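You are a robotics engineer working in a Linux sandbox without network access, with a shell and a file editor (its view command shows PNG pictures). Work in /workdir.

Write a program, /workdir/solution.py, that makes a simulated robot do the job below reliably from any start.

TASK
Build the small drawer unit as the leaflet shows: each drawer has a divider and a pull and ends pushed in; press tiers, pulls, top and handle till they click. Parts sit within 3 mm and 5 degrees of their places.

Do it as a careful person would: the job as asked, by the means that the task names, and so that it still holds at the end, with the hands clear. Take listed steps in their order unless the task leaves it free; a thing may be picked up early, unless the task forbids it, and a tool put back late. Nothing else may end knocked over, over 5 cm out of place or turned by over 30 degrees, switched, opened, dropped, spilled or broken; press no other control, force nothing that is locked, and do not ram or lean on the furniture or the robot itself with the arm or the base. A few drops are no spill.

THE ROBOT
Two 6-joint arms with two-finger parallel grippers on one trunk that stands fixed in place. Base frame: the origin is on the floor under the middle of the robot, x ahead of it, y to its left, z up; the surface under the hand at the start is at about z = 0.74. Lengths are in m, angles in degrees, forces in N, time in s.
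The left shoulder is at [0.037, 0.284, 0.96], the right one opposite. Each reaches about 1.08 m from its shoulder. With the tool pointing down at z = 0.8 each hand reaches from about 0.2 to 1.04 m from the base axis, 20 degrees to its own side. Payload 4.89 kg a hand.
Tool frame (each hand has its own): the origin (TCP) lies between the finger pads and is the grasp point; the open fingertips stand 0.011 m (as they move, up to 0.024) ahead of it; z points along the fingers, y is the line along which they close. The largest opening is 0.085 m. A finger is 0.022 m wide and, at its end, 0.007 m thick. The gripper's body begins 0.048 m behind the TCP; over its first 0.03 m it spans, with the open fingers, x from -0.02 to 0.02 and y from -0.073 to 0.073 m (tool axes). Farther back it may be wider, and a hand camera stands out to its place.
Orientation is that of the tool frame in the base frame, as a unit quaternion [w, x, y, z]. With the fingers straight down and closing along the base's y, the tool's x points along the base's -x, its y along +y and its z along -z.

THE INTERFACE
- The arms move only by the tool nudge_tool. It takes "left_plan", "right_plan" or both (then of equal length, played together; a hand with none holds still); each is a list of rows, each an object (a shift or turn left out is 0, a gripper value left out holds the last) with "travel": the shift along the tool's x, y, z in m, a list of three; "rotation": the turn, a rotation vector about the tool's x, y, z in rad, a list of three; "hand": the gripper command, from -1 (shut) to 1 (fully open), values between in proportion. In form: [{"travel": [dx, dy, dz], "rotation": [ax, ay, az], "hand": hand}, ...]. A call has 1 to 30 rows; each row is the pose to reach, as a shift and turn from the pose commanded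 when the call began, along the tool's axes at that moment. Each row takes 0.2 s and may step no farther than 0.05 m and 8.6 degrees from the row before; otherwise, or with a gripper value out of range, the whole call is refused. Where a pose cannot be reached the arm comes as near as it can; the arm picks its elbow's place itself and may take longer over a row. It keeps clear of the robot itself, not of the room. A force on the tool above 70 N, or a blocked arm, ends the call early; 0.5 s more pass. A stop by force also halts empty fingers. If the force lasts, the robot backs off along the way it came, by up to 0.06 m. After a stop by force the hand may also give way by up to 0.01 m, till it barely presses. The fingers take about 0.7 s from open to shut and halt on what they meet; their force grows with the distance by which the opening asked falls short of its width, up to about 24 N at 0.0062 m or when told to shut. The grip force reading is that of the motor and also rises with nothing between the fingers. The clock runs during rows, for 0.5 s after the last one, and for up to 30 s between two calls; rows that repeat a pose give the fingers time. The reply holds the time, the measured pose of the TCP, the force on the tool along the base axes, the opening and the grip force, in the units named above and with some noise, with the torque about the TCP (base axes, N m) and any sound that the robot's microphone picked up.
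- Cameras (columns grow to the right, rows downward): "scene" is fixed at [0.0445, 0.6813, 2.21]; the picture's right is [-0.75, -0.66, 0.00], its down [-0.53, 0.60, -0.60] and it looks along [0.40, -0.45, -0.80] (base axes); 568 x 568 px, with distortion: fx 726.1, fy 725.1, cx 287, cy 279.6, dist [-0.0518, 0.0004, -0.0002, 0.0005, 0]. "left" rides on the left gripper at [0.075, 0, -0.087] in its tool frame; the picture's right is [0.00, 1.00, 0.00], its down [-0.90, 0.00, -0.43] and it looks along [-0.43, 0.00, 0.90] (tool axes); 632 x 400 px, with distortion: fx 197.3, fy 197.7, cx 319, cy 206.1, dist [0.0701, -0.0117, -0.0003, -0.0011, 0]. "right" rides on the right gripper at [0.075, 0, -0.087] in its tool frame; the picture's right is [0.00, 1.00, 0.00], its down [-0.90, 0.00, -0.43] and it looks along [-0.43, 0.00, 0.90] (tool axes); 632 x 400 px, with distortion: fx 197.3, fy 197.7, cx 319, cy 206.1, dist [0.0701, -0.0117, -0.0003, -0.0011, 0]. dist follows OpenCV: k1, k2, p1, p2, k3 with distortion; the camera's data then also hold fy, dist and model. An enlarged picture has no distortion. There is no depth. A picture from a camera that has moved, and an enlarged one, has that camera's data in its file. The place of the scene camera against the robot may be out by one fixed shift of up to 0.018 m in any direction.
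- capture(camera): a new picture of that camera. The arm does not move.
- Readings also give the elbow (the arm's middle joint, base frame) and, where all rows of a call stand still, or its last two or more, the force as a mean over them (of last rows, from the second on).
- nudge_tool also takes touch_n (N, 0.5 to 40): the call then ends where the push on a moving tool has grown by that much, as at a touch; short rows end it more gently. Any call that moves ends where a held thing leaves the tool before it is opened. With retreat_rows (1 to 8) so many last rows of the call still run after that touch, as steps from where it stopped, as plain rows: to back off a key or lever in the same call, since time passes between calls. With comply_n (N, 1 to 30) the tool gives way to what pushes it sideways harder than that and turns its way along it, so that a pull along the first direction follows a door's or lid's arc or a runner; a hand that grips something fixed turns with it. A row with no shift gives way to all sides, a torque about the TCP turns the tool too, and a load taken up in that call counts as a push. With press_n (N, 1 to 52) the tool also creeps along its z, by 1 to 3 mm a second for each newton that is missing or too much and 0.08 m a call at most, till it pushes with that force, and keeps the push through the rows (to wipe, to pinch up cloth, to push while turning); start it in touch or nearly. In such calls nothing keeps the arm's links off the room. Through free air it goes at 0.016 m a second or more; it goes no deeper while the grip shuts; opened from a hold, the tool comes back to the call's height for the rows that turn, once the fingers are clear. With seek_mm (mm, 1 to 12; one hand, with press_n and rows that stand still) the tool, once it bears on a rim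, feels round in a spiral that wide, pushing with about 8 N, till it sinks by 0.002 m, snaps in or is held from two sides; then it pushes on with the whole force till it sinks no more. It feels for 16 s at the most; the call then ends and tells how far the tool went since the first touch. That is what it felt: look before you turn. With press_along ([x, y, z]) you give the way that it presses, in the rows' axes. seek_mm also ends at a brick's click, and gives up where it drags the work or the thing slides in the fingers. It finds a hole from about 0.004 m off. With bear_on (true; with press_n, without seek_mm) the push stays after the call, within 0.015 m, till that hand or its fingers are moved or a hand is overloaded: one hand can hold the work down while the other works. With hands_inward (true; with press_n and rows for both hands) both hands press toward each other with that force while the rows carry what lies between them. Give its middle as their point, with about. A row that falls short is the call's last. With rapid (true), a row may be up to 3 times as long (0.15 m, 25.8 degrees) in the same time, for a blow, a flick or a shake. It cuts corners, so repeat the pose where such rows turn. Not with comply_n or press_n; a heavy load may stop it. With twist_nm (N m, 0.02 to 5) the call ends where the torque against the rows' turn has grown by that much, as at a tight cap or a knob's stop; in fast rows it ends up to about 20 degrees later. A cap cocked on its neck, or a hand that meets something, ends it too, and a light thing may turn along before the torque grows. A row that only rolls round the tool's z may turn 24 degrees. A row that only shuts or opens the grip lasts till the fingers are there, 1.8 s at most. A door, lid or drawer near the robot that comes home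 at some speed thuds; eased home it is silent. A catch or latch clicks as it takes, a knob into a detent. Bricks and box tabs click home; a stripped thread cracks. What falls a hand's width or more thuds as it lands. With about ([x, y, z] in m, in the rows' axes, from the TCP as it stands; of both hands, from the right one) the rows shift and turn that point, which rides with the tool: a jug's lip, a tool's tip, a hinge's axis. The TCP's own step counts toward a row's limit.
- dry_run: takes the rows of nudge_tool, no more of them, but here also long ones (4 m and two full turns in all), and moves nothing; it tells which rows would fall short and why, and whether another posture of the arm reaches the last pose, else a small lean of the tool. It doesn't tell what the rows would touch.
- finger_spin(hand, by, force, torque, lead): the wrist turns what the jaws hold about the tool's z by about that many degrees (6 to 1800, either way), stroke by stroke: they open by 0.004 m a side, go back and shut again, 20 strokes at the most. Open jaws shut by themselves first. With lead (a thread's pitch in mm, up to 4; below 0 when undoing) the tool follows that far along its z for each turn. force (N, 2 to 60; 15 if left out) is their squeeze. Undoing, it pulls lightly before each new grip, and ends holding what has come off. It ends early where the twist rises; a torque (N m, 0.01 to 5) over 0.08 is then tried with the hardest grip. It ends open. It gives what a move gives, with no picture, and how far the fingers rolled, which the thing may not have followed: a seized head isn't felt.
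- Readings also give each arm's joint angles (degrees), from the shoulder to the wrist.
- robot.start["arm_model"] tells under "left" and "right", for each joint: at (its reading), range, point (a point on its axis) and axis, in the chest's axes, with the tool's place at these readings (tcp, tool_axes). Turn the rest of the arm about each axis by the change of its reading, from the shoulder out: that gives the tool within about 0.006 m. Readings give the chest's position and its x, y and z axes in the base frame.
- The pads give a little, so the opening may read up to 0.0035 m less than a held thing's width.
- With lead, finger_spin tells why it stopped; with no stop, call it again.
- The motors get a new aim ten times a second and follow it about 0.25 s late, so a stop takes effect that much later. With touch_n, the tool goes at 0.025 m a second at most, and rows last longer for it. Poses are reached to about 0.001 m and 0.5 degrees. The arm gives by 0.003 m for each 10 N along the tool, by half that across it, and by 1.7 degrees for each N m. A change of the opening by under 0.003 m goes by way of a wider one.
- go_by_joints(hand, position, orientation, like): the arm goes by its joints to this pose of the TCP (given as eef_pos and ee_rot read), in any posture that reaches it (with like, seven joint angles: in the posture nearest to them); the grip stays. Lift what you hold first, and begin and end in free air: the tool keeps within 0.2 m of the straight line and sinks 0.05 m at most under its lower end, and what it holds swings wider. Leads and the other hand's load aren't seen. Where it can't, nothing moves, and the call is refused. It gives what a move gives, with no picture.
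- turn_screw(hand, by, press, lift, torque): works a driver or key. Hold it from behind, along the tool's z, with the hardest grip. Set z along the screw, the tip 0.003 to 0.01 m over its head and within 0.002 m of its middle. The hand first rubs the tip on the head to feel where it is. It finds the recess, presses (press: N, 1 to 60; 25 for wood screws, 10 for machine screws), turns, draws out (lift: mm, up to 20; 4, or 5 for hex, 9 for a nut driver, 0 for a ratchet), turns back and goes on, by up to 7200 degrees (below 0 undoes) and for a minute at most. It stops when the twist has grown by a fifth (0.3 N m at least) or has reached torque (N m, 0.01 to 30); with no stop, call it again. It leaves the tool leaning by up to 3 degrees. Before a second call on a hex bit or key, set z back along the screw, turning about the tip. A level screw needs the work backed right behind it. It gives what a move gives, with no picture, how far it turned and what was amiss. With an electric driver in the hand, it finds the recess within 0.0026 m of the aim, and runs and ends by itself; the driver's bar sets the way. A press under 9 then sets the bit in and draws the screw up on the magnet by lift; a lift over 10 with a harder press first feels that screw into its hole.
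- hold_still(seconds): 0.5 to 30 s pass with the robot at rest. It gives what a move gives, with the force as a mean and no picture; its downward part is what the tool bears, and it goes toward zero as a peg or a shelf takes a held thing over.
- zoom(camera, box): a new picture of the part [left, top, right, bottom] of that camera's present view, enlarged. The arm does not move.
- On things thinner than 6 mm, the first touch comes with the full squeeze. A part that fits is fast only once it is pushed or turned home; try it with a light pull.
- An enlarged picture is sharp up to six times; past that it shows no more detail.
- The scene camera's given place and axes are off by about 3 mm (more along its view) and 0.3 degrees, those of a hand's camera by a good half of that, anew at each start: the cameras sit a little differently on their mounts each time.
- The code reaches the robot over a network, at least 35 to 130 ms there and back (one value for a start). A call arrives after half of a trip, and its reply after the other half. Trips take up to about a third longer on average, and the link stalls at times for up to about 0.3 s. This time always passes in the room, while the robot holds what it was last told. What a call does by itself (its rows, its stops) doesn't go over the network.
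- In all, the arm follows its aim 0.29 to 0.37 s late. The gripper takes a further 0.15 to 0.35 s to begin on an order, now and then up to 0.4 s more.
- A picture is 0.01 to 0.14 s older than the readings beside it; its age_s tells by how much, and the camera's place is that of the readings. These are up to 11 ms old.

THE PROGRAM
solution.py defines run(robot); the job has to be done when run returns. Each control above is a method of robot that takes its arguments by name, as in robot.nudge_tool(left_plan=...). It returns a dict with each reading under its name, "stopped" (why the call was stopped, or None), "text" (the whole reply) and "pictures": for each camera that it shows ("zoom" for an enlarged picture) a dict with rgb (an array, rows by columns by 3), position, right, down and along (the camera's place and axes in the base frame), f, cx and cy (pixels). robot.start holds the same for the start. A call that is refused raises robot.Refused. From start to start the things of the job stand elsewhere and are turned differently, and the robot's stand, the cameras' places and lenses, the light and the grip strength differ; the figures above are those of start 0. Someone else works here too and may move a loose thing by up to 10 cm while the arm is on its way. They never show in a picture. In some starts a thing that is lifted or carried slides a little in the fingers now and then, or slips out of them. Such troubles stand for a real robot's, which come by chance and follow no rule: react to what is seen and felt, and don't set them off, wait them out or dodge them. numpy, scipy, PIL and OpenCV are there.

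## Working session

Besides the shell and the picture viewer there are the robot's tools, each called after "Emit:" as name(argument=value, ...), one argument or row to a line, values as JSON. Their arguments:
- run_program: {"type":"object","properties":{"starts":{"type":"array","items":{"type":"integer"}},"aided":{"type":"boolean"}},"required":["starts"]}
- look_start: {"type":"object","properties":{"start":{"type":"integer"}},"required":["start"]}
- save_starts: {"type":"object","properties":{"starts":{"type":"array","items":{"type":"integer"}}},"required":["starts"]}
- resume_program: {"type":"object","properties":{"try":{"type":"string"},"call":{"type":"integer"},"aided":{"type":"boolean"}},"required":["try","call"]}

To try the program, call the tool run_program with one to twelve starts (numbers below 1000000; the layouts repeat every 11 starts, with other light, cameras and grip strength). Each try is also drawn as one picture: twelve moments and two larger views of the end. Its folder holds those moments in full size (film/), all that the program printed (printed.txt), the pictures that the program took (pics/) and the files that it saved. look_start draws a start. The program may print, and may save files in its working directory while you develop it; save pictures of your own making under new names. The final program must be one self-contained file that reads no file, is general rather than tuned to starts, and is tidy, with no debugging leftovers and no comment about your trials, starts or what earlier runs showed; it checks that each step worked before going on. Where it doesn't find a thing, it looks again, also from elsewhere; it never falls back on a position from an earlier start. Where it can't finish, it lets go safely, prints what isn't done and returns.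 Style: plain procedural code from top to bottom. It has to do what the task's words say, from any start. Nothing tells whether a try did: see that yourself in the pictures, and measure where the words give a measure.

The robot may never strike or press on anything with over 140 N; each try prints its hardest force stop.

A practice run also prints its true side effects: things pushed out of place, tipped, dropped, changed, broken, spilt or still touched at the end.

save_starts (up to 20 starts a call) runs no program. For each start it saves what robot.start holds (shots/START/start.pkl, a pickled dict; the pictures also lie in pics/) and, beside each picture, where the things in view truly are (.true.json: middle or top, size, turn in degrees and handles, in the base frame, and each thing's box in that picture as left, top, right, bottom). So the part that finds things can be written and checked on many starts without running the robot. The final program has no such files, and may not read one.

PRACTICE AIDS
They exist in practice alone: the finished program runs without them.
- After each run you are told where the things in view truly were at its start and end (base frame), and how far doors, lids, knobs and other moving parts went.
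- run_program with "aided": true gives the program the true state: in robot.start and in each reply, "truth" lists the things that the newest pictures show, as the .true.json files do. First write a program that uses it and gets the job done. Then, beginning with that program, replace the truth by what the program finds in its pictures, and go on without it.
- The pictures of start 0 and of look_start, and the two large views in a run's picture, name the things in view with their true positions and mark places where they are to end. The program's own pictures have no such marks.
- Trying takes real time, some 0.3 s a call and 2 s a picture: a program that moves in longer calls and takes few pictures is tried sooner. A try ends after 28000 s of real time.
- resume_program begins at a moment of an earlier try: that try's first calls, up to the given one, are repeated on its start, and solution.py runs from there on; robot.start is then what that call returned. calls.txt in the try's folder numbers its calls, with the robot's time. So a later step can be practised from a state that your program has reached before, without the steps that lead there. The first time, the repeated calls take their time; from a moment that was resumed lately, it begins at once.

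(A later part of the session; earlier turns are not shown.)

```bash
cd /workdir && wc -l dev/*.py && cat dev/p6_build.py
```

```text
    42 dev/base0.py
    11 dev/build.py
   123 dev/cad.py
   105 dev/dbg.py
    58 dev/e1.py
    17 dev/e2.py
    40 dev/e3.py
    21 dev/e4.py
    60 dev/e5.py
    58 dev/e6.py
    32 dev/e7.py
    37 dev/e8.py
    11 dev/fit1.py
    13 dev/fit2.py
     7 dev/full.py
    61 dev/off.py
    17 dev/ortho.py
   451 dev/p1_base.py
   411 dev/p2_see.py
   362 dev/p3_move.py
   271 dev/p4_find.py
   235 dev/p5_job.py
   416 dev/p6_build.py
    38 dev/slip.py
     4 dev/sub.py
  2901 total
# ------------------------------------------------------------------ joining

# Where each kind of part sits on its base, and how far above that it first meets the base.
SEATS = {"drawer": (0, -0.001, 0.003), "pull": (0, -0.06957, 0.018), "divider": (0, 0.0121, 0.0024),
         "tier": (0, 0, 0.044), "tray": (0, 0, 0.044), "handle": (0, 0, 0.0043)}
RIMS = {"drawer": 0.047, "pull": 0.018, "divider": 0.034, "tier": 0.006, "tray": 0.006, "handle": 0.009}
# A part that is stopped between these heights over its seat may slide in along a chamfer, if pushed on with this force.
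CHAMFERS = {"drawer": (0.006, 0.02, 4), "pull": (0.0035, 0.01, 5), "divider": (0.006, 0.02, 4),
            "tier": (0.0035, 0.008, 8), "tray": (0.0035, 0.008, 8), "handle": (0.0035, 0.012, 9)}
PRESS_SPOTS = {"pull": (0, 0.006, 0.018), "tier": (0, 0, 0.003), "tray": (0, 0, 0.003), "handle": (0, 0, 0.0407)}

# Drawers and dividers go in leaning, so that one lower edge finds its wall first: that edge's x, z and the lean.
LEANING = {"drawer": [(42.5, 50, 6), (42.5, 36, 6), (46, 36, 6), (46, 36, 0), (45, 30, 0), (45, -4, 0)],
           "divider": [(40, 39, 6), (40, 28, 6), (43.2, 28, 6), (43.2, 28, 0), (42.4, 22, 0), (42.4, -4, 0)]}

# Offsets in mm at which a part is tried in turn; those that lean find their x by themselves.
SEARCH = [(0, 0), (0, 0), (0, 1), (0, -1), (1, 0), (-1, 0), (0, 1.9), (0, -1.9),
          (1, 1), (-1, -1), (1, -1), (-1, 1), (1.9, 0), (-1.9, 0)]
LEANING_SEARCH = [(0, 0), (0, -0.9), (0, 0.9), (0, 0), (0, -1.8), (0, 1.8),
                  (-1.2, -0.5), (1.2, 0.5), (-1.2, 0.9), (1.2, -0.9)]


def way_in(kind):
    """Where a part is lowered, from its seat: a drawer comes down further forward, and then slides in."""
    return pose((0, -0.02 * (kind == "drawer"), 0))


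def descent(kind):
    """The poses, from its seat, through which a part is lowered."""
    if kind not in LEANING:
        return [pose(-0.002 * UP)]
    edge = pose((-SHAPES[kind]["high"][0], 0, 0))
    return [pose((x * MM, 0, z * MM), turn((0, 1, 0), lean)) @ edge for x, z, lean in LEANING[kind]]


def plan_joining(part, base):
    place = base["pose"] @ pose(SEATS[part["kind"]])
    places = [place, place @ pose(axes=turn(UP, 180))] if part["kind"] in SYMMETRIC else [place]
    return plan_move(part, places, 36, way_in(part["kind"]))


def insert(part, base, seat):
    """Lowers the held part onto its seat; where it lands on a rim it is lifted and tried again."""
    hand, kind = holder_of(part), part["kind"]
    entry, gate = seat @ way_in(kind), pose((RIMS[kind] + 0.005) * UP)
    travel(hand, shifted(base["pose"] @ entry @ gate, 0.022 * UP) @ inverse(part["grip"]))
    watch(OTHER[hand], [part, base])
    for attempt, (x, y) in enumerate(LEANING_SEARCH if kind in LEANING else SEARCH):
        if attempt % 2 == 0:
            pictures = [look(hand, [part], 0.03 if kind == "pull" else 0.015), look(OTHER[hand], [part, base])]
            refit_in_hand(hand, pictures)
            if kind in TWO_FACED and attempt == 0:
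                check_front(hand, pictures)
            if not follow(base, pictures):
                raise RuntimeError("the %s is not where it was" % base["name"])
            if plan_joining(part, base) is None:
                raise RuntimeError("the %s sits badly in the fingers" % part["name"])
        aim = base["pose"] @ entry @ pose((x * MM, y * MM, 0))
        clicks = world["clicks"]
        if guide(hand, [shifted(aim @ gate, 0.022 * UP * (attempt == 0)), aim @ gate], 0.004, touch_n=6):
            raise RuntimeError("the %s was stopped above its seat" % part["name"])
        steps = [aim @ step for step in descent(kind)]
        guide(hand, steps, 0.0025, touch_n=3)
        low, high, force = CHAMFERS[kind]
        if low < part["pose"][2, 3] - aim[2, 3] < high and world["clicks"] <= clicks:
            guide(hand, steps[-1:], 0.0015, touch_n=force)
        if opening_of(hand) < 0.0007:
            raise RuntimeError("the %s has left the fingers" % part["name"])
        height = part["pose"][2, 3] - aim[2, 3]
        if height < (0.01 if kind in LEANING else 0.0035) or world["clicks"] > clicks:
            break
        guide(hand, [shifted(part["pose"], (gate[2, 3] - height + 0.002) * UP)], 0.004)
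    else:
        raise RuntimeError("the %s does not go onto its seat" % part["name"])
    if kind == "drawer":
        guide(hand, [base["pose"] @ place @ pose((0, MM, height + MM)) for place in (entry, seat)], touch_n=4)
    let_go(hand)


def fingertip_plan(spots, ways, fits=lambda tool: True):
    """The best hand and pose, if any, for the shut fingertips to touch one of the spots, pointing one of the ways."""
    for spot in spots:
        options = []
        for hand, axes in itertools.product(HANDS, ways):
            tool = pose(spot - axes[:, 2] * tip_ahead(0), axes)
            near = tool @ pose(-0.012 * UP)
            cost = max(strain(hand, tool), strain(hand, shifted(near, 0.06 * UP)))
            if np.isfinite(cost) and clearance(near, 0, others_than()) > 0.003 and fits(tool):
                distance, angle = apart(world["aim"][hand], near)
                options.append((cost + 5 * distance + angle / 200 + lean_of(tool) / 30, hand, tool))
        if options:
            return min(options, key=lambda option: option[0])[1:]
    return None, None


def ways_out(part):
    """Level shifts of a part, first those that run into nothing, keep it supported, and leave most room around it."""
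    others, centre = others_than(part), centre_of(part)
    skin = carry(part["pose"], part["shape"]["skin"]) + 0.002 * UP
    foot = np.r_[centre[:2], skin[:, 2].min()]
    walls = np.vstack([carry(other["pose"], other["shape"]["skin"]) for other in others])
    options = []
    for length, yaw in itertools.product((0.008, 0.016, 0.028, 0.045), range(0, 360, 30)):
        shift = length * turn(UP, yaw)[:, 0]
        spot, distances = (foot + shift)[None], np.linalg.norm((walls - foot - shift)[:, :2], axis=1)
        room = sum(distances[walls[:, 2] > foot[2] + height].min(initial=enough)
                   for height, enough in ((0.002, 0.045), (0.05, 0.08)))
        room += min(0.05, gap_to_room(spot)[0]) + 2 * min(0.06, table_margin(spot)[0])
        reach = min(np.linalg.norm(spot[0, :2] - world["arms"][hand]["base"][:2]) for hand in HANDS)
        depth = max(-gap_to_parts(skin + share * shift, others, 0.0).min() for share in np.linspace(0.2, 1, 9))
        cost = 20 * depth + 3 * gap_to_all(spot, part)[0] + max(0, reach - 0.8) - room
        options.append((cost + 0.012 * world["rng"].random(), shift))
    return [shift for _, shift in sorted(options, key=lambda option: option[0])]


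def drag(part, shift):
    """Slides a part along with the shut fingertips on its top. Returns whether they get at it."""
    skin, centre = carry(part["pose"], box_skin(part["shape"]["boxes"], 0.003)), centre_of(part)
    spots = [centre + distance * shift / np.linalg.norm(shift) for distance in (0, 0.004, 0.008, 0.012)]
    for spot in spots:
        spot[2] = skin[np.argsort(np.linalg.norm((skin - spot)[:, :2], axis=1))[:60], 2].max()
    hand, tool = fingertip_plan(
        spots, [tool_axes(yaw, tilt) for yaw in range(0, 360, 15) for tilt in (0, -15, 15)],
        lambda each: all(clearance(shifted(each, 0.003 * UP + step), 0, others_than(part)) > 0.002
                         for step in (0, shift, 0.03 * UP)))
    if hand is None:
        return False
    travel(hand, shifted(tool, 0.07 * UP), 0)
    go(hand, shifted(tool, 0.008 * UP), 0.008, touch_n=4)
    if go(hand, shifted(tool, -0.008 * UP), 0.001, touch_n=3):
        go(hand, shifted(world["aim"][hand], shift - 0.7 * MM * UP), 0.003, touch_n=10)
    go(hand, within_reach(hand, shifted(world["aim"][hand], 0.07 * UP)), 0.008)
    return True


def tug(part, shift):
    """Shifts a part in a loose grasp. Returns whether there is one."""
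    for hand, grasp in itertools.islice(picks_of(part, [] if lies_flat(part) else loose_grasps_on(part)), 20):
        tool = part["pose"] @ grasp["tool"]
        gaps = [clearance(shifted(tool, share * shift), grasp["opening"], others_than(part)) for share in (0.5, 1)]
        if min(gaps) > 0.0016:
            travel(hand, lifted(part, part["pose"], tool), grasp["opening"])
            go(hand, tool, 0.005, touch_n=4)
            set_fingers(hand, 0)
            go(hand, shifted(world["aim"][hand], shift + 2 * MM * UP), 0.004, touch_n=6)
            set_fingers(hand, grasp["opening"])
            go(hand, within_reach(hand, lifted(part, part["pose"], world["aim"][hand])), 0.008, touch_n=10)
            return True
    return False


def dislodge(part):
    """Shifts a part that no proper grasp gets at, and looks how it lies then."""
    for shift in ways_out(part)[:10]:
        if tug(part, shift) or drag(part, shift):
            break
    else:
        raise RuntimeError("the fingers don't get at the %s" % part["name"])
    spot = centre_of(part) + shift
    lose(part)
    recognise(part, spot, look_around(part, spot), [])
    if part["pose"] is None:
        raise RuntimeError("the %s is not seen after shifting it" % part["name"])


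def press(part):
    """Presses a part down with the shut fingertips, ever harder, till it clicks."""
    hand, tool = fingertip_plan(carry(part["pose"], [PRESS_SPOTS[part["kind"]]]),
                                [tool_axes(yaw_of(part["pose"]) + yaw) for yaw in (0, 90, 180, 270)])
    if hand is None:
        raise RuntimeError("the fingertips don't get at the %s" % part["name"])
    above, clicks = shifted(tool, 0.06 * UP), world["clicks"]
    travel(hand, above, 0)
    go(hand, shifted(tool, 0.008 * UP), 0.012, touch_n=5)
    for depth in (3, 6, 10, 15):
        if go(hand, shifted(tool, -depth * MM * UP), 0.002) or world["clicks"] > clicks:
            break
    play({hand: straight(world["aim"][hand], shifted(tool, 0.004 * UP), 0.003) + straight(tool, above, 0.015)})
    return hand


def inspect(part, base, seat, hand):
    """Looks how a part lies on its base. Returns how far that is from its seat, in m and degrees, if it is seen."""
    pictures = [look(hand, [part], 0.03 if part["kind"] == "pull" else 0.015), look(OTHER[hand], [part, base])]
    follow(base, pictures)
    result, home = {"edges": -1.0}, base["pose"] @ seat
    left_at = shifted(home, (part["pose"] - home)[:3, 3] * (1, 1, 0))
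    for place in (home, left_at, shifted(home, RIMS[part["kind"]] * UP)):
        if result["edges"] < 0.62:
            other = fit_at(part, place, pictures, (1.2, 1.2, 1.5, 1.5, 1.5, 1))
            if other["edges"] > result["edges"] + 0.04:
                result = dict(other, place=other["move"] @ place)
    if not is_sound(result, 0.35):
        return np.inf, np.inf
    mount(part, base, inverse(base["pose"]) @ result["place"])
    return apart(seat, part["seat"])


def join(part, base, plan):
    """Sets a part onto its base, presses it if it has to click, and checks how it sits."""
    hand, seat = plan["hand"], inverse(base["pose"]) @ plan["place"]
    if not holder_of(part):
        pick_up(part, plan)
    clicking, clicks = part["kind"] in PRESS_SPOTS, world["clicks"]
    insert(part, base, seat)
    distance, angle = inspect(part, base, seat, hand)
    if clicking and world["clicks"] <= clicks and distance < 0.004:
        distance, angle = inspect(part, base, seat, press(part))
    if world["clicks"] <= clicks and (distance > (0.0015 if clicking else 0.004) or angle > 4):
        part["astray"] = True
        raise RuntimeError("the %s does not sit right" % part["name"])
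    part.update(placed=True, fast=clicking, astray=False)
    if part["kind"] == "drawer":
        seat = upright(*part["seat"][:2, 3], seat[2, 3], yaw_of(part["seat"]))
    mount(part, base, seat)


def push_in(drawer):
    """Pushes a drawer home by its pull."""
    front = drawer["base"]["pose"]
    inward = front[:3, 1]
    knob = carry(drawer["pose"] @ pose(SEATS["pull"]), (0, -0.012, 0.009))
    hand, tool = fingertip_plan([knob - 0.006 * inward - 0.006 * UP],
                                [tool_axes(yaw_of(front) + 90, tilt) for tilt in (45, 55)])
    if hand is None:
        raise RuntimeError("the fingertips don't get at the %s" % drawer["name"])
    back = shifted(tool, -0.02 * inward)
    out = SEATS["drawer"][1] - drawer["seat"][1, 3]
    travel(hand, shifted(back, -0.02 * inward), 0)
    go(hand, back, 0.005)
    go(hand, shifted(tool, (out + 0.002) * inward), 0.002, touch_n=6)
    go(hand, shifted(back, -0.02 * inward), 0.005)


def drawers_out(limit):
    """Looks at the front of the unit. Returns the drawers that stand out by more than the limit."""
    drawers = [part for part in world["parts"] if part["kind"] == "drawer" and part["placed"]]
    pulls = [part for part in world["parts"] if part["kind"] == "pull" and part["placed"]]
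    rest_hands()
    for hand in HANDS:
        watch(hand, pulls)
    pictures = [look(hand, drawers + pulls, 0.02) for hand in HANDS]
    for drawer in drawers:
        if not follow(drawer, pictures):
            raise RuntimeError("the %s is not seen in the unit" % drawer["name"])
    return [drawer for drawer in drawers if SEATS["drawer"][1] - drawer["seat"][1, 3] > limit]


# ------------------------------------------------------------------ the job

def still_to_do():
    """The leaflet's steps that are left: the name or kind of each part, and the part that it goes onto."""
    def fitted(kind, base):
        return next((part for part in world["parts"] if part["kind"] == kind and part["placed"]
                     and base is not None and part["base"] is base), None)

    steps, base = [], None
    for name in ("grey tier", "purple tier", "yellow tier", "top tray", "handle"):
        part = named(name)
        steps += [] if part["placed"] else [(name, base)]
        if part["kind"] == "tier":
            drawer = fitted("drawer", part)
            steps += [(kind, onto) for kind, onto in (("drawer", part), ("pull", drawer), ("divider", drawer))
                      if fitted(kind, onto) is None]
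        base = part
    return steps


def rearrange(part, then=lambda moved: True):
    """Makes one move toward having a part where then(part) holds.

    The part is stood on a free place, passed to the other hand, or laid where
    that is possible; failing these, room is made around it.
    """
    plan = plan_parking(part, then)
    if plan:
        return set_down(part, plan)
    plan = plan_handover(part)
    if plan:
        return hand_over(part, plan)
    if holder_of(part):
        return lay_down(holder_of(part))
    part["astray"] = True
    plan = part["pose"][2, 2] < 0.9 and plan_parking(part, plan_handover, as_it_lies(part))
    if plan:
        return set_down(part, plan)
    skin = carry(part["pose"], part["shape"]["skin"])
    for other in sorted(others_than(part), key=lambda other: gap_to_parts(skin, [other], 0.2).min()):
        movable = not other["placed"] and not mounted_on(other)
        plan = movable and gap_to_parts(skin, [other], 0.05).min() < 0.04 and plan_parking(other)
        if plan:
            return set_down(other, plan)
    return dislodge(part)


def lay_foundation(grey):
    """Makes one move toward having the grey tier on a clear site."""
    if "site" not in world:
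        world["site"] = choose_site()
    site = world["site"]
    if in_the_way(site):
        return rearrange(grey if holder_of(grey) else in_the_way(site)[0])
    plan = plan_move(grey, [site], rescue=grey["astray"])
    if plan is None:
        return rearrange(grey, lambda moved: plan_move(moved, [site]))
    set_down(grey, plan)
    grey["placed"] = True


def is_entangled(part):
    """Whether a part lies in, on or against one that isn't kept in the rack."""
    others = [other for other in others_than(part) if other["kind"] in STEADY]
    return gap_to_parts(carry(part["pose"], part["shape"]["skin"]), others).min() < 0.005


def advance(wanted, base):
    """Makes one move toward the next step. What is in a hand comes first, then what has fallen."""
    parts = [part for part in others_than() if wanted in (part["name"], part["kind"]) and not part["placed"]]
    if not parts:
        raise RuntimeError("no %s is to be seen" % wanted)
    fallen = [part for part in others_than() if part["astray"]
              and (part["kind"] in STEADY or part["kind"] == wanted and is_entangled(part))]
    urgent = [part for part in others_than() if holder_of(part)] or fallen
    if urgent and all(urgent[0] is not part for part in parts):
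        return rearrange(urgent[0])
    if base is None:
        return lay_foundation(parts[0])
    parts.sort(key=lambda part: not part["astray"])
    parts = urgent[:1] or [part for part in parts if part["base"] is base] or parts
    plans = [(plan_joining(part, base), part) for part in parts]
    if any(plan for plan, _ in plans):
        plan, part = min((each for each in plans if each[0]), key=lambda each: each[0]["cost"])
        return join(part, base, plan)
    blockers = in_the_way(named("grey tier")["pose"])
    if blockers and not urgent:
        return rearrange(blockers[0])
    return rearrange(parts[0], lambda moved: plan_joining(moved, base))


def rest_hands():
    """Takes both hands up and out of the way."""
    for hand in sorted(HANDS, key=lambda each: -world["aim"][each][2, 3]):
        travel(hand, resting_tool(hand))


def back_off():
    """Notes what has slipped out of the fingers, and draws the hands away from whatever they are close to."""
    for hand, part in world["held"].items():
        if part is not None:
            set_fingers(hand, 0)
            if opening_of(hand) < 0.0007:
                lose(part)
                world["held"][hand], part["astray"] = None, True
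    for hand in sorted(HANDS, key=lambda each: world["held"][each] is not None):
        tool, load = tool_at(hand), world["held"][hand]
        if gap_between_arms(hand, tool, tool_at(OTHER[hand])) < 0:
            go(hand, tool @ pose(-0.1 * UP), 0.01, touch_n=20)
        elif clearance(tool, opening_of(hand), others_than(load), load) < 0.015:
            go(hand, within_reach(hand, shifted(tool, 0.06 * UP)), 0.006, touch_n=20)


def take_stock():
    """Finds out where everything is, at the start or after a step went wrong."""
    if world["calibrated"]:
        back_off()
        for hand, part in world["held"].items():
            if part is not None and (world["setbacks"] > 1 or not fingers_hold(hand, part["grasp"])):
                lay_down(hand)
        rest_hands()
        pictures = survey()
    else:
        pictures = survey() + overview(CLOSE_VIEWS)
        calibrate(pictures, 3.0)
        for part in mounted_on(None):
            if part["pose"] is not None:
                confirm(part, pictures)
        calibrate(pictures, 1.0)
        world["calibrated"] = True
        map_obstacles(pictures)
    for part in mounted_on(None):
        if part["pose"] is None and part["kind"] != "rack":
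            hunt(part, pictures)
    if all(part["pose"] is not None for part in world["parts"]):
        map_obstacles(pictures)


def run(robot):
    begin(robot)
    list_parts()
    unsure, finished, moves = True, False, collections.Counter()
    while not finished and moves[len(still_to_do())] < 14 and world["setbacks"] < 6:
        steps = still_to_do()
        moves[len(steps)] += 1
        try:
            if unsure:
                take_stock()
            if steps:
                advance(*steps[0])
            else:
                drawers = drawers_out(0.9 * MM if moves[0] < 2 else 1.7 * MM)
                for drawer in drawers:
                    push_in(drawer)
                finished = not drawers
            unsure, world["setbacks"] = False, 0
        except (RuntimeError, ValueError, robot.Refused) as trouble:
            print("Trouble:", trouble)
            unsure, world["setbacks"] = True, world["setbacks"] + 1
    for hand in HANDS:
        try:
            if world["held"][hand] is not None:
                lay_down(hand)
            travel(hand, resting_tool(hand))
        except (RuntimeError, ValueError, robot.Refused) as trouble:
            print("Trouble:", trouble)
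    left = [name for name, _ in still_to_do()] + ["pushing the drawers in"]
    print("Done." if finished else "Not done: " + ", ".join(left))
```

```bash
cd /workdir && cat dev/p1_base.py
```

```text
"""Builds the small drawer unit of the leaflet.

The parts are found by matching their edges in the hand cameras' pictures. The
grey tier is set where both arms reach it, and the other parts follow in the
leaflet's order. Poses are 4 x 4 matrices in the base frame; a part's own frame
lies at the middle of its underside, with its front toward -y.
"""
import collections
import functools
import itertools

import cv2
import numpy as np
from scipy import ndimage
from scipy.optimize import least_squares
from scipy.spatial.transform import Rotation

MM = 0.001
HANDS = ("left", "right")
SIDE = {"left": 1.0, "right": -1.0}
OTHER = {"left": "right", "right": "left"}
UP = np.array([0.0, 0.0, 1.0])
DOWN = np.diag([-1.0, 1.0, -1.0])
FULL_OPENING = 0.085
AREA = (0.54, 1.24, -0.66, 0.54)
LEAST_SPARE = 0.004
MAP_STEP = 0.005
MAP_HEIGHT = 0.27
SYMMETRIC = ("divider", "tray", "handle")
TWO_FACED = ("tier", "drawer", "rack")
HOLLOW = ("tier", "drawer", "tray")
STEADY = ("tier", "drawer", "tray", "pull")
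CAMERA_AT = np.array([0.075, 0.0, -0.087])
CAMERA_AXES = np.array([[0, 1, 0], [-0.9026, 0, -0.4305], [-0.4305, 0, 0.9026]]).T

world = {}


# ---------------------------------------------------------------- geometry

def turn(axis, degrees):
    return Rotation.from_rotvec(np.radians(degrees) * np.asarray(axis, float)).as_matrix()


def pose(position=(0, 0, 0), axes=np.eye(3)):
    result = np.eye(4)
    result[:3, :3] = axes
    result[:3, 3] = position
    return result


def upright(x, y, z, yaw):
    return pose((x, y, z), turn(UP, yaw))


def shifted(frame, shift):
    return pose(shift) @ frame


def inverse(frame):
    return pose(-frame[:3, :3].T @ frame[:3, 3], frame[:3, :3].T)


def carry(frame, points):
    return np.asarray(points) @ frame[:3, :3].T + frame[:3, 3]


def screw(step):
    """The pose that a shift and a rotation vector, six numbers in all, lead to."""
    return pose(step[:3], Rotation.from_rotvec(step[3:]).as_matrix())


def unscrew(frame):
    return np.r_[frame[:3, 3], Rotation.from_matrix(frame[:3, :3]).as_rotvec()]


def yaw_of(frame):
    return np.degrees(np.arctan2(frame[1, 0] - frame[0, 1], frame[0, 0] + frame[1, 1]))


def lean_of(tools):
    """How far one or many tools point away from straight down, in degrees."""
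    return np.degrees(np.arccos(np.clip(-tools[..., 2, 2], -1, 1)))


def spun(frame, centre, axis, degrees):
    return pose(centre, turn(axis, degrees)) @ pose(-np.asarray(centre)) @ frame


def wrapped(degrees):
    return (degrees + 180) % 360 - 180


def apart(first, second):
    """The distance and the angle in degrees between two poses."""
    step = unscrew(inverse(first) @ second)
    return np.linalg.norm(step[:3]), np.degrees(np.linalg.norm(step[3:]))


def between(first, second, share):
    return first @ screw(share * unscrew(inverse(first) @ second))


def box_distance(points, boxes):
    """The distance of each point from the nearest box, below zero inside one."""
    out = np.maximum(boxes[None, :, 0::2] - points[:, None], points[:, None] - boxes[None, :, 1::2])
    return (np.linalg.norm(np.maximum(out, 0), axis=2) + np.minimum(out.max(2), 0)).min(1)


def box_edges(box):
    edges = []
    for axis in range(3):
        for a in (0, 1):
            for b in (0, 1):
                end = np.zeros((2, 3))
                end[:, axis] = box[2 * axis:2 * axis + 2]
                end[:, (axis + 1) % 3] = box[2 * ((axis + 1) % 3) + a]
                end[:, (axis + 2) % 3] = box[2 * ((axis + 2) % 3) + b]
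                edges.append(end)
    return edges


def box_skin(boxes, step):
    """Points all over the faces of the boxes."""
    points = []
    for box in boxes:
        ticks = [np.linspace(low, high, int((high - low) / step) + 2) for low, high in box.reshape(3, 2)]
        grid = np.stack(np.meshgrid(*ticks, indexing="ij"), -1).reshape(-1, 3)
        points.append(grid[((grid == box[0::2]) | (grid == box[1::2])).any(1)])
    return np.vstack(points)


# ------------------------------------------------------ shapes of the parts

def mirrored(boxes, axis):
    twins = np.array(boxes, float)
    twins[:, [2 * axis, 2 * axis + 1]] = -twins[:, [2 * axis + 1, 2 * axis]]
    return [tuple(box) for box in boxes] + [tuple(box) for box in twins]


def arc(x, y, z, radius, start=0, end=360):
    angles = np.radians(np.arange(start, end + 1, 22.5))
    points = np.c_[x + radius * np.cos(angles), y + radius * np.sin(angles), z + 0 * angles]
    return list(zip(points[:-1], points[1:]))


def make_shape(boxes, cores=(), lines=(), rods=(), step=2.0, keep=None):
    """Edge samples of a part, from measures in mm.

    boxes show their creases, cores only hide things, lines are further edges,
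    and rods (start, end, radius) are cylinders with an outline.
    """
    solid = np.array(list(boxes) + list(cores), float)
    edges = [(edge, 0, True) for box in boxes for edge in box_edges(box)]
    edges += [(np.array(line, float), 0, False) for line in lines]
    edges += [(np.array([start, end], float), side * radius, False) for start, end, radius in rods for side in (-1, 1)]
    samples = []
    for (start, end), radius, crease in edges:
        length = np.linalg.norm(end - start)
        count = max(1, round(length / step))
        points = start + (end - start) * ((np.arange(count) + 0.5) / count)[:, None]
        along = (end - start) / length
        if crease:
            u, v = np.roll(along, 1), np.roll(along, 2)
            filled = sum(box_distance(points + 0.02 * (a * u + b * v), solid) < 0 for a in (-1, 1) for b in (-1, 1))
            points = points[filled % 2 == 1]
        samples += [np.r_[point, along, radius] for point in points if keep is None or keep(point)]
    shuffled = np.random.default_rng(0).permutation
    samples = shuffled(np.unique(np.round(samples, 4), axis=0))
    low, high = solid[:, 0::2].min(0) * MM, solid[:, 1::2].max(0) * MM
    return {"points": samples[:, :3] * MM, "along": samples[:, 3:6], "radius": samples[:, 6] * MM,
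            "boxes": solid * MM, "skin": box_skin(solid * MM, 0.011),
            "probes": shuffled(box_skin(solid * MM, 0.004))[:70], "low": low, "high": high,
            "middle": (low + high) / 2, "corners": box_skin(np.c_[low, high].reshape(1, 6), 1.0)}


def make_shapes():
    pegs = [(x, y) for x in (-52, 52) for y in (-59, 59)]
    tier = make_shape(
        [(-46, 46, -65, 62, 0, 3), (-46, 46, 62, 65, 0, 44)]
        + mirrored([(46, 49, -53, 53, 0, 44)] + mirrored([(46, 58, 53, 65, 0, 44)], 1), 0),
        cores=[(x - 2, x + 2, y - 2, y + 2, 44, 50) for x, y in pegs],
        rods=[((x, y, 44), (x, y, 48), 2.9) for x, y in pegs])
    drawer = make_shape(
        [(-45, 45, -63, 63, 0, 2.4), (-42.6, 42.6, 60.6, 63, 2.4, 36), (-42.6, 42.6, -63, -60.6, 2.4, 26)]
        + mirrored([(42.6, 45, -63, 63, 2.4, 36), (12.3, 42.6, -63, -60.6, 26, 36),
                    (38.6, 42.6, 7.9, 10.3, 2.4, 35), (38.6, 42.6, 13.9, 16.3, 2.4, 35)], 0),
        keep=lambda point: abs(point[2] - 2.4) > 0.1)
    flanges = [(-15.9, 15.9, *span)
               for span in ((3.6, 4.8, 0, 18), (4.8, 6.1, 3, 18), (9.5, 10.8, 3, 18), (10.8, 12, 0, 18))]
    pull = make_shape(
        flanges + [(-11.9, 11.9, 6.1, 9.5, 8, 18)],
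        cores=[(-6.3, 6.3, -7, 3.6, 0, 17.4), (-4.4, 4.4, -10.6, -7, 0, 17.4)],
        lines=[line for z in (0, 17.5) for line in
               [((-6.9, 3.6, z), (-6.5, -6.5, z)), ((6.9, 3.6, z), (6.5, -6.5, z)), ((-1, -12, z), (1, -12, z))]
               + arc(-1, -6.5, z, 5.5, 180, 270) + arc(1, -6.5, z, 5.5, 270, 360)]
        + [((-11.9, y, 18), (11.9, y, 18)) for y in (6.1, 9.5)],
        rods=[((x, -6.5, 0.5), (x, -6.5, 17), 5.5) for x in (-1, 1)], step=0.8,
        keep=lambda point: not (4 < point[1] < 11 and 0.1 < point[2] < 3.1))
    divider = make_shape([(-41.8, 41.8, -1.45, 1.45, 0, 30)], step=1.2)
    tray = make_shape(
        [(-46, 46, -62, 62, 0, 3)] + mirrored([(-46, 46, 62, 65, 0, 16)], 1)
        + mirrored([(46, 49, -53, 53, 0, 16)] + mirrored([(46, 58, 53, 65, 0, 16)], 1), 0),
        cores=mirrored([(24, 36, -2.4, 2.4, 3, 13), (27.6, 32.4, -6, 6, 3, 13), (25.5, 34.5, -4.5, 4.5, 3, 13)], 0),
        lines=[line for x in (-30, 30) for radius in (6.55, 2.85) for line in arc(x, 0, 13.2, radius)],
        rods=[((x, 0, 4), (x, 0, 13), 6.5) for x in (-30, 30)])
    posts = [(x, low, high, radius) for x in (-30, 30) for low, high, radius in ((9, 31.4, 5.5), (0, 9, 2.5))]
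    bar = [np.array(corner) for corner in itertools.product((-34, 34), (-3.3, 3.3), (33.4, 38.7))]
    handle = make_shape(
        [], cores=[(-36, 36, -3.3, 3.3, 33.4, 38.7), (-34, 34, -5.3, 5.3, 33.4, 38.7), (-34, 34, -3.3, 3.3, 31.4, 40.7)]
        + [(x - a * radius, x + a * radius, -b * radius, b * radius, low, high + 2)
           for x, low, high, radius in posts for a, b in ((0.88, 0.42), (0.42, 0.88))],
        lines=[line for x, low, _, radius in posts for line in arc(x, 0, low, radius)],
        rods=[((x, 0, low), (x, 0, high), radius) for x, low, high, radius in posts]
        + [(a, b, 2) for a, b in itertools.combinations(bar, 2) if (a != b).sum() == 1], step=1.2)
    rack = make_shape([(-40, 40, -20, 130, 0, 16)])
    return {"tier": tier, "drawer": drawer, "pull": pull, "divider": divider, "tray": tray,
            "handle": handle, "rack": rack}


SHAPES = make_shapes()


def widened(shape, border):
    return shape["corners"] + border * np.sign(shape["corners"] - shape["middle"])


def tip_ahead(opening):
    """How far the fingertips stand ahead of the TCP."""
    return 0.0243 + 0.057 * (np.cos(np.arcsin(opening / 0.114 - 0.096)) - 1)


def gripper_boxes(opening):
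    half, tip = opening / 2 / MM, tip_ahead(opening) / MM
    fingers = [(-8, 8, half, half + 7, tip - 5, tip), (-11, 11, half, half + 7, tip - 38, tip - 5),
               (-8, 8, half + 7, half + 14, tip - 40, tip - 7), (-16, 16, half, half + 15, tip - 56, tip - 39),
               (-14, 14, half + 15, half + 32, tip - 56, tip - 45),
               (-20, 20, half / 2, 48 + half * 0.6, -66, tip - 56)]
    body = [(-20, 20, -64 - half / 4, 64 + half / 4, -100, -66), (-22, 22, -32, 32, -66, -48),
            (-40, 40, -42, 42, -150, -70), (-66, -40, -22, 22, -135, -85), (60, 104, -22, 22, -128, -84)]
    return np.array(mirrored(fingers, 1) + body, float) * MM


# ------------------------------------------------------ what rests on what

def new_part(name, kind, colour):
    """A part of the job.

    It is placed once it belongs to the unit, fast once it has clicked onto its
    base, and astray from when it has fallen till it is picked up again.
    """
    part = {"name": name, "kind": kind, "colour": colour, "shape": SHAPES[kind],
            "pose": None, "last": None, "base": None, "placed": False, "fast": False, "astray": False}
    world["parts"].append(part)
    return part


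def named(name):
    return next(part for part in world["parts"] if part["name"] == name)


def mounted_on(base):
    return [part for part in world["parts"] if part["base"] is base]


def holder_of(part):
    return next((hand for hand in HANDS if world["held"][hand] is part), None)


def centre_of(part):
    return carry(part["pose"], part["shape"]["middle"])


def put(part, place):
    """Notes where a part is, or None if that isn't known; what rests on it goes along."""
    part["pose"] = place
    for rider in mounted_on(part):
        put(rider, None if place is None else place @ rider["seat"])


def lose(part):
    part.update(last=part["pose"], base=None, taken_at=part["taken_at"] if holder_of(part) else centre_of(part))
    put(part, None)


def mount(part, base, seat):
    part.update(base=base, seat=seat)
    put(part, None if base["pose"] is None else base["pose"] @ seat)


def with_riders(part, place, only_fast=False):
    """Copies of a part and of what rests on it, as they would stand with the part at that place."""
    return [dict(part, pose=place)] + [copy for rider in mounted_on(part) if rider["fast"] or not only_fast
                                       for copy in with_riders(rider, place @ rider["seat"], only_fast)]


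def others_than(*parts):
    return [other for other in world["parts"] if other["pose"] is not None
            and all(other["name"] != part["name"] for part in parts if part is not None)]


# ---------------------------------------------------------------- the arms

def measure_arm(model, chest):
    """Link lengths of an arm, from the robot's own description."""
    point, axis = np.array(model["point"]), np.array(model["axis"])
    normal = axis[1]
    wrist = point[5] + axis[5] * ((point[6] - point[5]) @ axis[5])

    def length(vector):
        return np.linalg.norm(vector - normal * (vector @ normal))

    return {"base": np.r_[point[0, :2], point[1, 2]] + chest, "aside": (wrist - point[0]) @ normal,
            "upper": length(point[3] - point[1]), "fore": length(point[4] - point[3]),
            "link": length(wrist - point[4]), "hand": np.linalg.norm(wrist - model["tcp"])}


def posture(hand, tool):
    """The reach left over at one or many tool poses, the wrist's roll in degrees, and the arm's joints."""
    arm = world["arms"][hand]
    wrist = tool[..., :3, 3] - arm["hand"] * tool[..., :3, 2]
    x, y = wrist[..., 0] - arm["base"][0], wrist[..., 1] - arm["base"][1]
    azimuth = np.arctan2(y, x) - np.arcsin(arm["aside"] / np.maximum(np.hypot(x, y), 0.2))
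    normal = np.stack([-np.sin(azimuth), np.cos(azimuth), 0 * azimuth], -1)
    link = np.cross(tool[..., :3, 2], normal)
    link /= np.linalg.norm(link, axis=-1, keepdims=True)
    knuckle = wrist - arm["link"] * link
    span = knuckle - arm["aside"] * normal - arm["base"]
    stretch = np.linalg.norm(span, axis=-1, keepdims=True)
    roll = np.degrees(np.arctan2((link * tool[..., :3, 1]).sum(-1), -(link * tool[..., :3, 0]).sum(-1)))
    forward = np.minimum(arm["upper"], (stretch ** 2 + arm["upper"] ** 2 - arm["fore"] ** 2) / (2 * stretch))
    upward = np.sqrt(arm["upper"] ** 2 - forward ** 2)
    elbow = arm["base"] + (span * forward + np.cross(span, normal) * upward) / stretch
    joints = [elbow, arm["base"] + span, knuckle, wrist, wrist + 0.1 * tool[..., :3, 2]]
    return arm["upper"] + arm["fore"] - stretch[..., 0], roll, joints


def tool_at(hand):
    w, x, y, z = world["reply"][hand + "_ee_rot"]
    return pose(world["reply"][hand + "_eef_pos"], Rotation.from_quat([x, y, z, w]).as_matrix())


def opening_of(hand):
    return float(np.clip(world["reply"][hand + "_opening"], 0, FULL_OPENING))


def force_on(hand):
    reply = world["reply"]
    return np.array(reply.get(hand + "_mean force", reply[hand + "_force"]))


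def listen(reply):
    sounds = reply["text"].partition("heard:")[2].partition("\n")[0]
    world["clicks"] += ("snap" in sounds or "click" in sounds) - ("pop" in sounds)


def note(reply):
    world["reply"] = reply
    for hand, part in world["held"].items():
        if part is not None:
            part["pose"] = tool_at(hand) @ part["grip"]
    listen(reply)


def play(paths, opening=None, **options):
    """Takes each hand through its list of poses, one a row. Returns why it stopped early, or None.

    Rows count from the commanded pose, which is not reported: it is kept as the
    hand's aim and drawn toward the readings by as much as it is in doubt.
    """
    count = max(len(path) for path in paths.values())
    count += count > 1 and not options
    paths = {hand: list(path) + [path[-1]] * (count - len(path)) for hand, path in paths.items()}
    done = 0
    while done < count:
        size = 1
        while size < min(30, count - done) and all(
                apart(world["aim"][hand], path[done + size])[1] < 170 for hand, path in paths.items()):
            size += 1
        plans = {}
        for hand, path in paths.items():
            steps = [unscrew(inverse(world["aim"][hand]) @ tool) for tool in path[done:done + size]]
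            plans[hand + "_plan"] = [{"travel": step[:3].tolist(), "rotation": step[3:].tolist()} for step in steps]
            if opening is not None:
                plans[hand + "_plan"][0]["hand"] = float(2 * opening / FULL_OPENING - 1)
        note(world["robot"].nudge_tool(**plans, **options))
        stopped = world["reply"]["stopped"]
        astray = [hand for hand, path in paths.items()
                  if not follow_aim(hand, [world["aim"][hand]] + path[done:done + size], stopped, options)]
        if stopped or astray:
            return stopped or "the arm fell short"
        done += size
    return None


def follow_aim(hand, path, stopped, options):
    """Updates a hand's aim after a call. Returns whether the aim is still known."""
    tool = tool_at(hand)
    aim = path[-1]
    if stopped and "lies on the row's line" in stopped:
        dense = [between(a, b, share) for a, b in zip(path, path[1:]) for share in np.linspace(0, 1, 9)]
        aim = min(dense, key=lambda point: np.linalg.norm(point[:3, 3] - tool[:3, 3]))
        stopped = None
    distance, angle = apart(aim, tool)
    loaded = np.linalg.norm(force_on(hand)) > 2.5
    if stopped or distance > (0.03 if loaded else 0.007) or angle > 3:
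        world["aim"][hand], world["doubt"][hand] = tool, (2 * MM) ** 2
        return False
    if apart(path[0], aim)[0] > MM and not loaded and not (options and world["reply"]["stopped"]):
        last_step = max(apart(a, b)[0] for a, b in zip(path[-3:], path[-3:][1:]))
        doubt = world["doubt"][hand] + (0.15 * MM + 0.002 * apart(path[0], aim)[0]) ** 2
        trust = doubt / (doubt + (0.55 * MM + 0.05 * last_step) ** 2)
        aim, world["doubt"][hand] = between(aim, tool, trust), (1 - trust) * doubt
    world["aim"][hand] = aim
    return True


def straight(start, goal, step=0.04, degrees=7.5):
    distance, angle = apart(start, goal)
    count = int(max(np.ceil(distance / step), np.ceil(angle / degrees), 1))
    return [between(start, goal, (k + 1) / count) for k in range(count)]


def go(hand, goal, step=0.04, **options):
    return play({hand: straight(world["aim"][hand], goal, step)}, **options)


def set_fingers(hand, opening):
    return play({hand: [world["aim"][hand]]}, opening=opening)


def tool_axes(yaw, tilt=0.0):
    """Fingers down, turned by yaw and then tipped away from the camera's side by tilt."""
    return turn(UP, yaw) @ turn((0, -1, 0), tilt) @ DOWN


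def viewing_pose(point, yaw, tilt, distance):
    axes = tool_axes(yaw, tilt)
    return pose(point - axes @ (CAMERA_AT + distance * CAMERA_AXES[:, 2]), axes)


def begin(robot):
    world.clear()
    start = robot.start
    world.update(robot=robot, reply=start, clicks=0, table=0.74, parts=[], held=dict.fromkeys(HANDS),
                 tint={}, room=np.ones((1, 1, 1)), calibrated=False, setbacks=0, rng=np.random.default_rng(0))
    world["arms"] = {hand: measure_arm(start["arm_model"][hand], np.array(start["chest position"])) for hand in HANDS}
    world["aim"] = {hand: tool_at(hand) for hand in HANDS}
    world["doubt"] = dict.fromkeys(HANDS, (0.4 * MM) ** 2)
    world["mount"] = {hand: np.zeros(6) for hand in HANDS}
    world["lens"] = {hand: start["pictures"][hand] for hand in HANDS}
```

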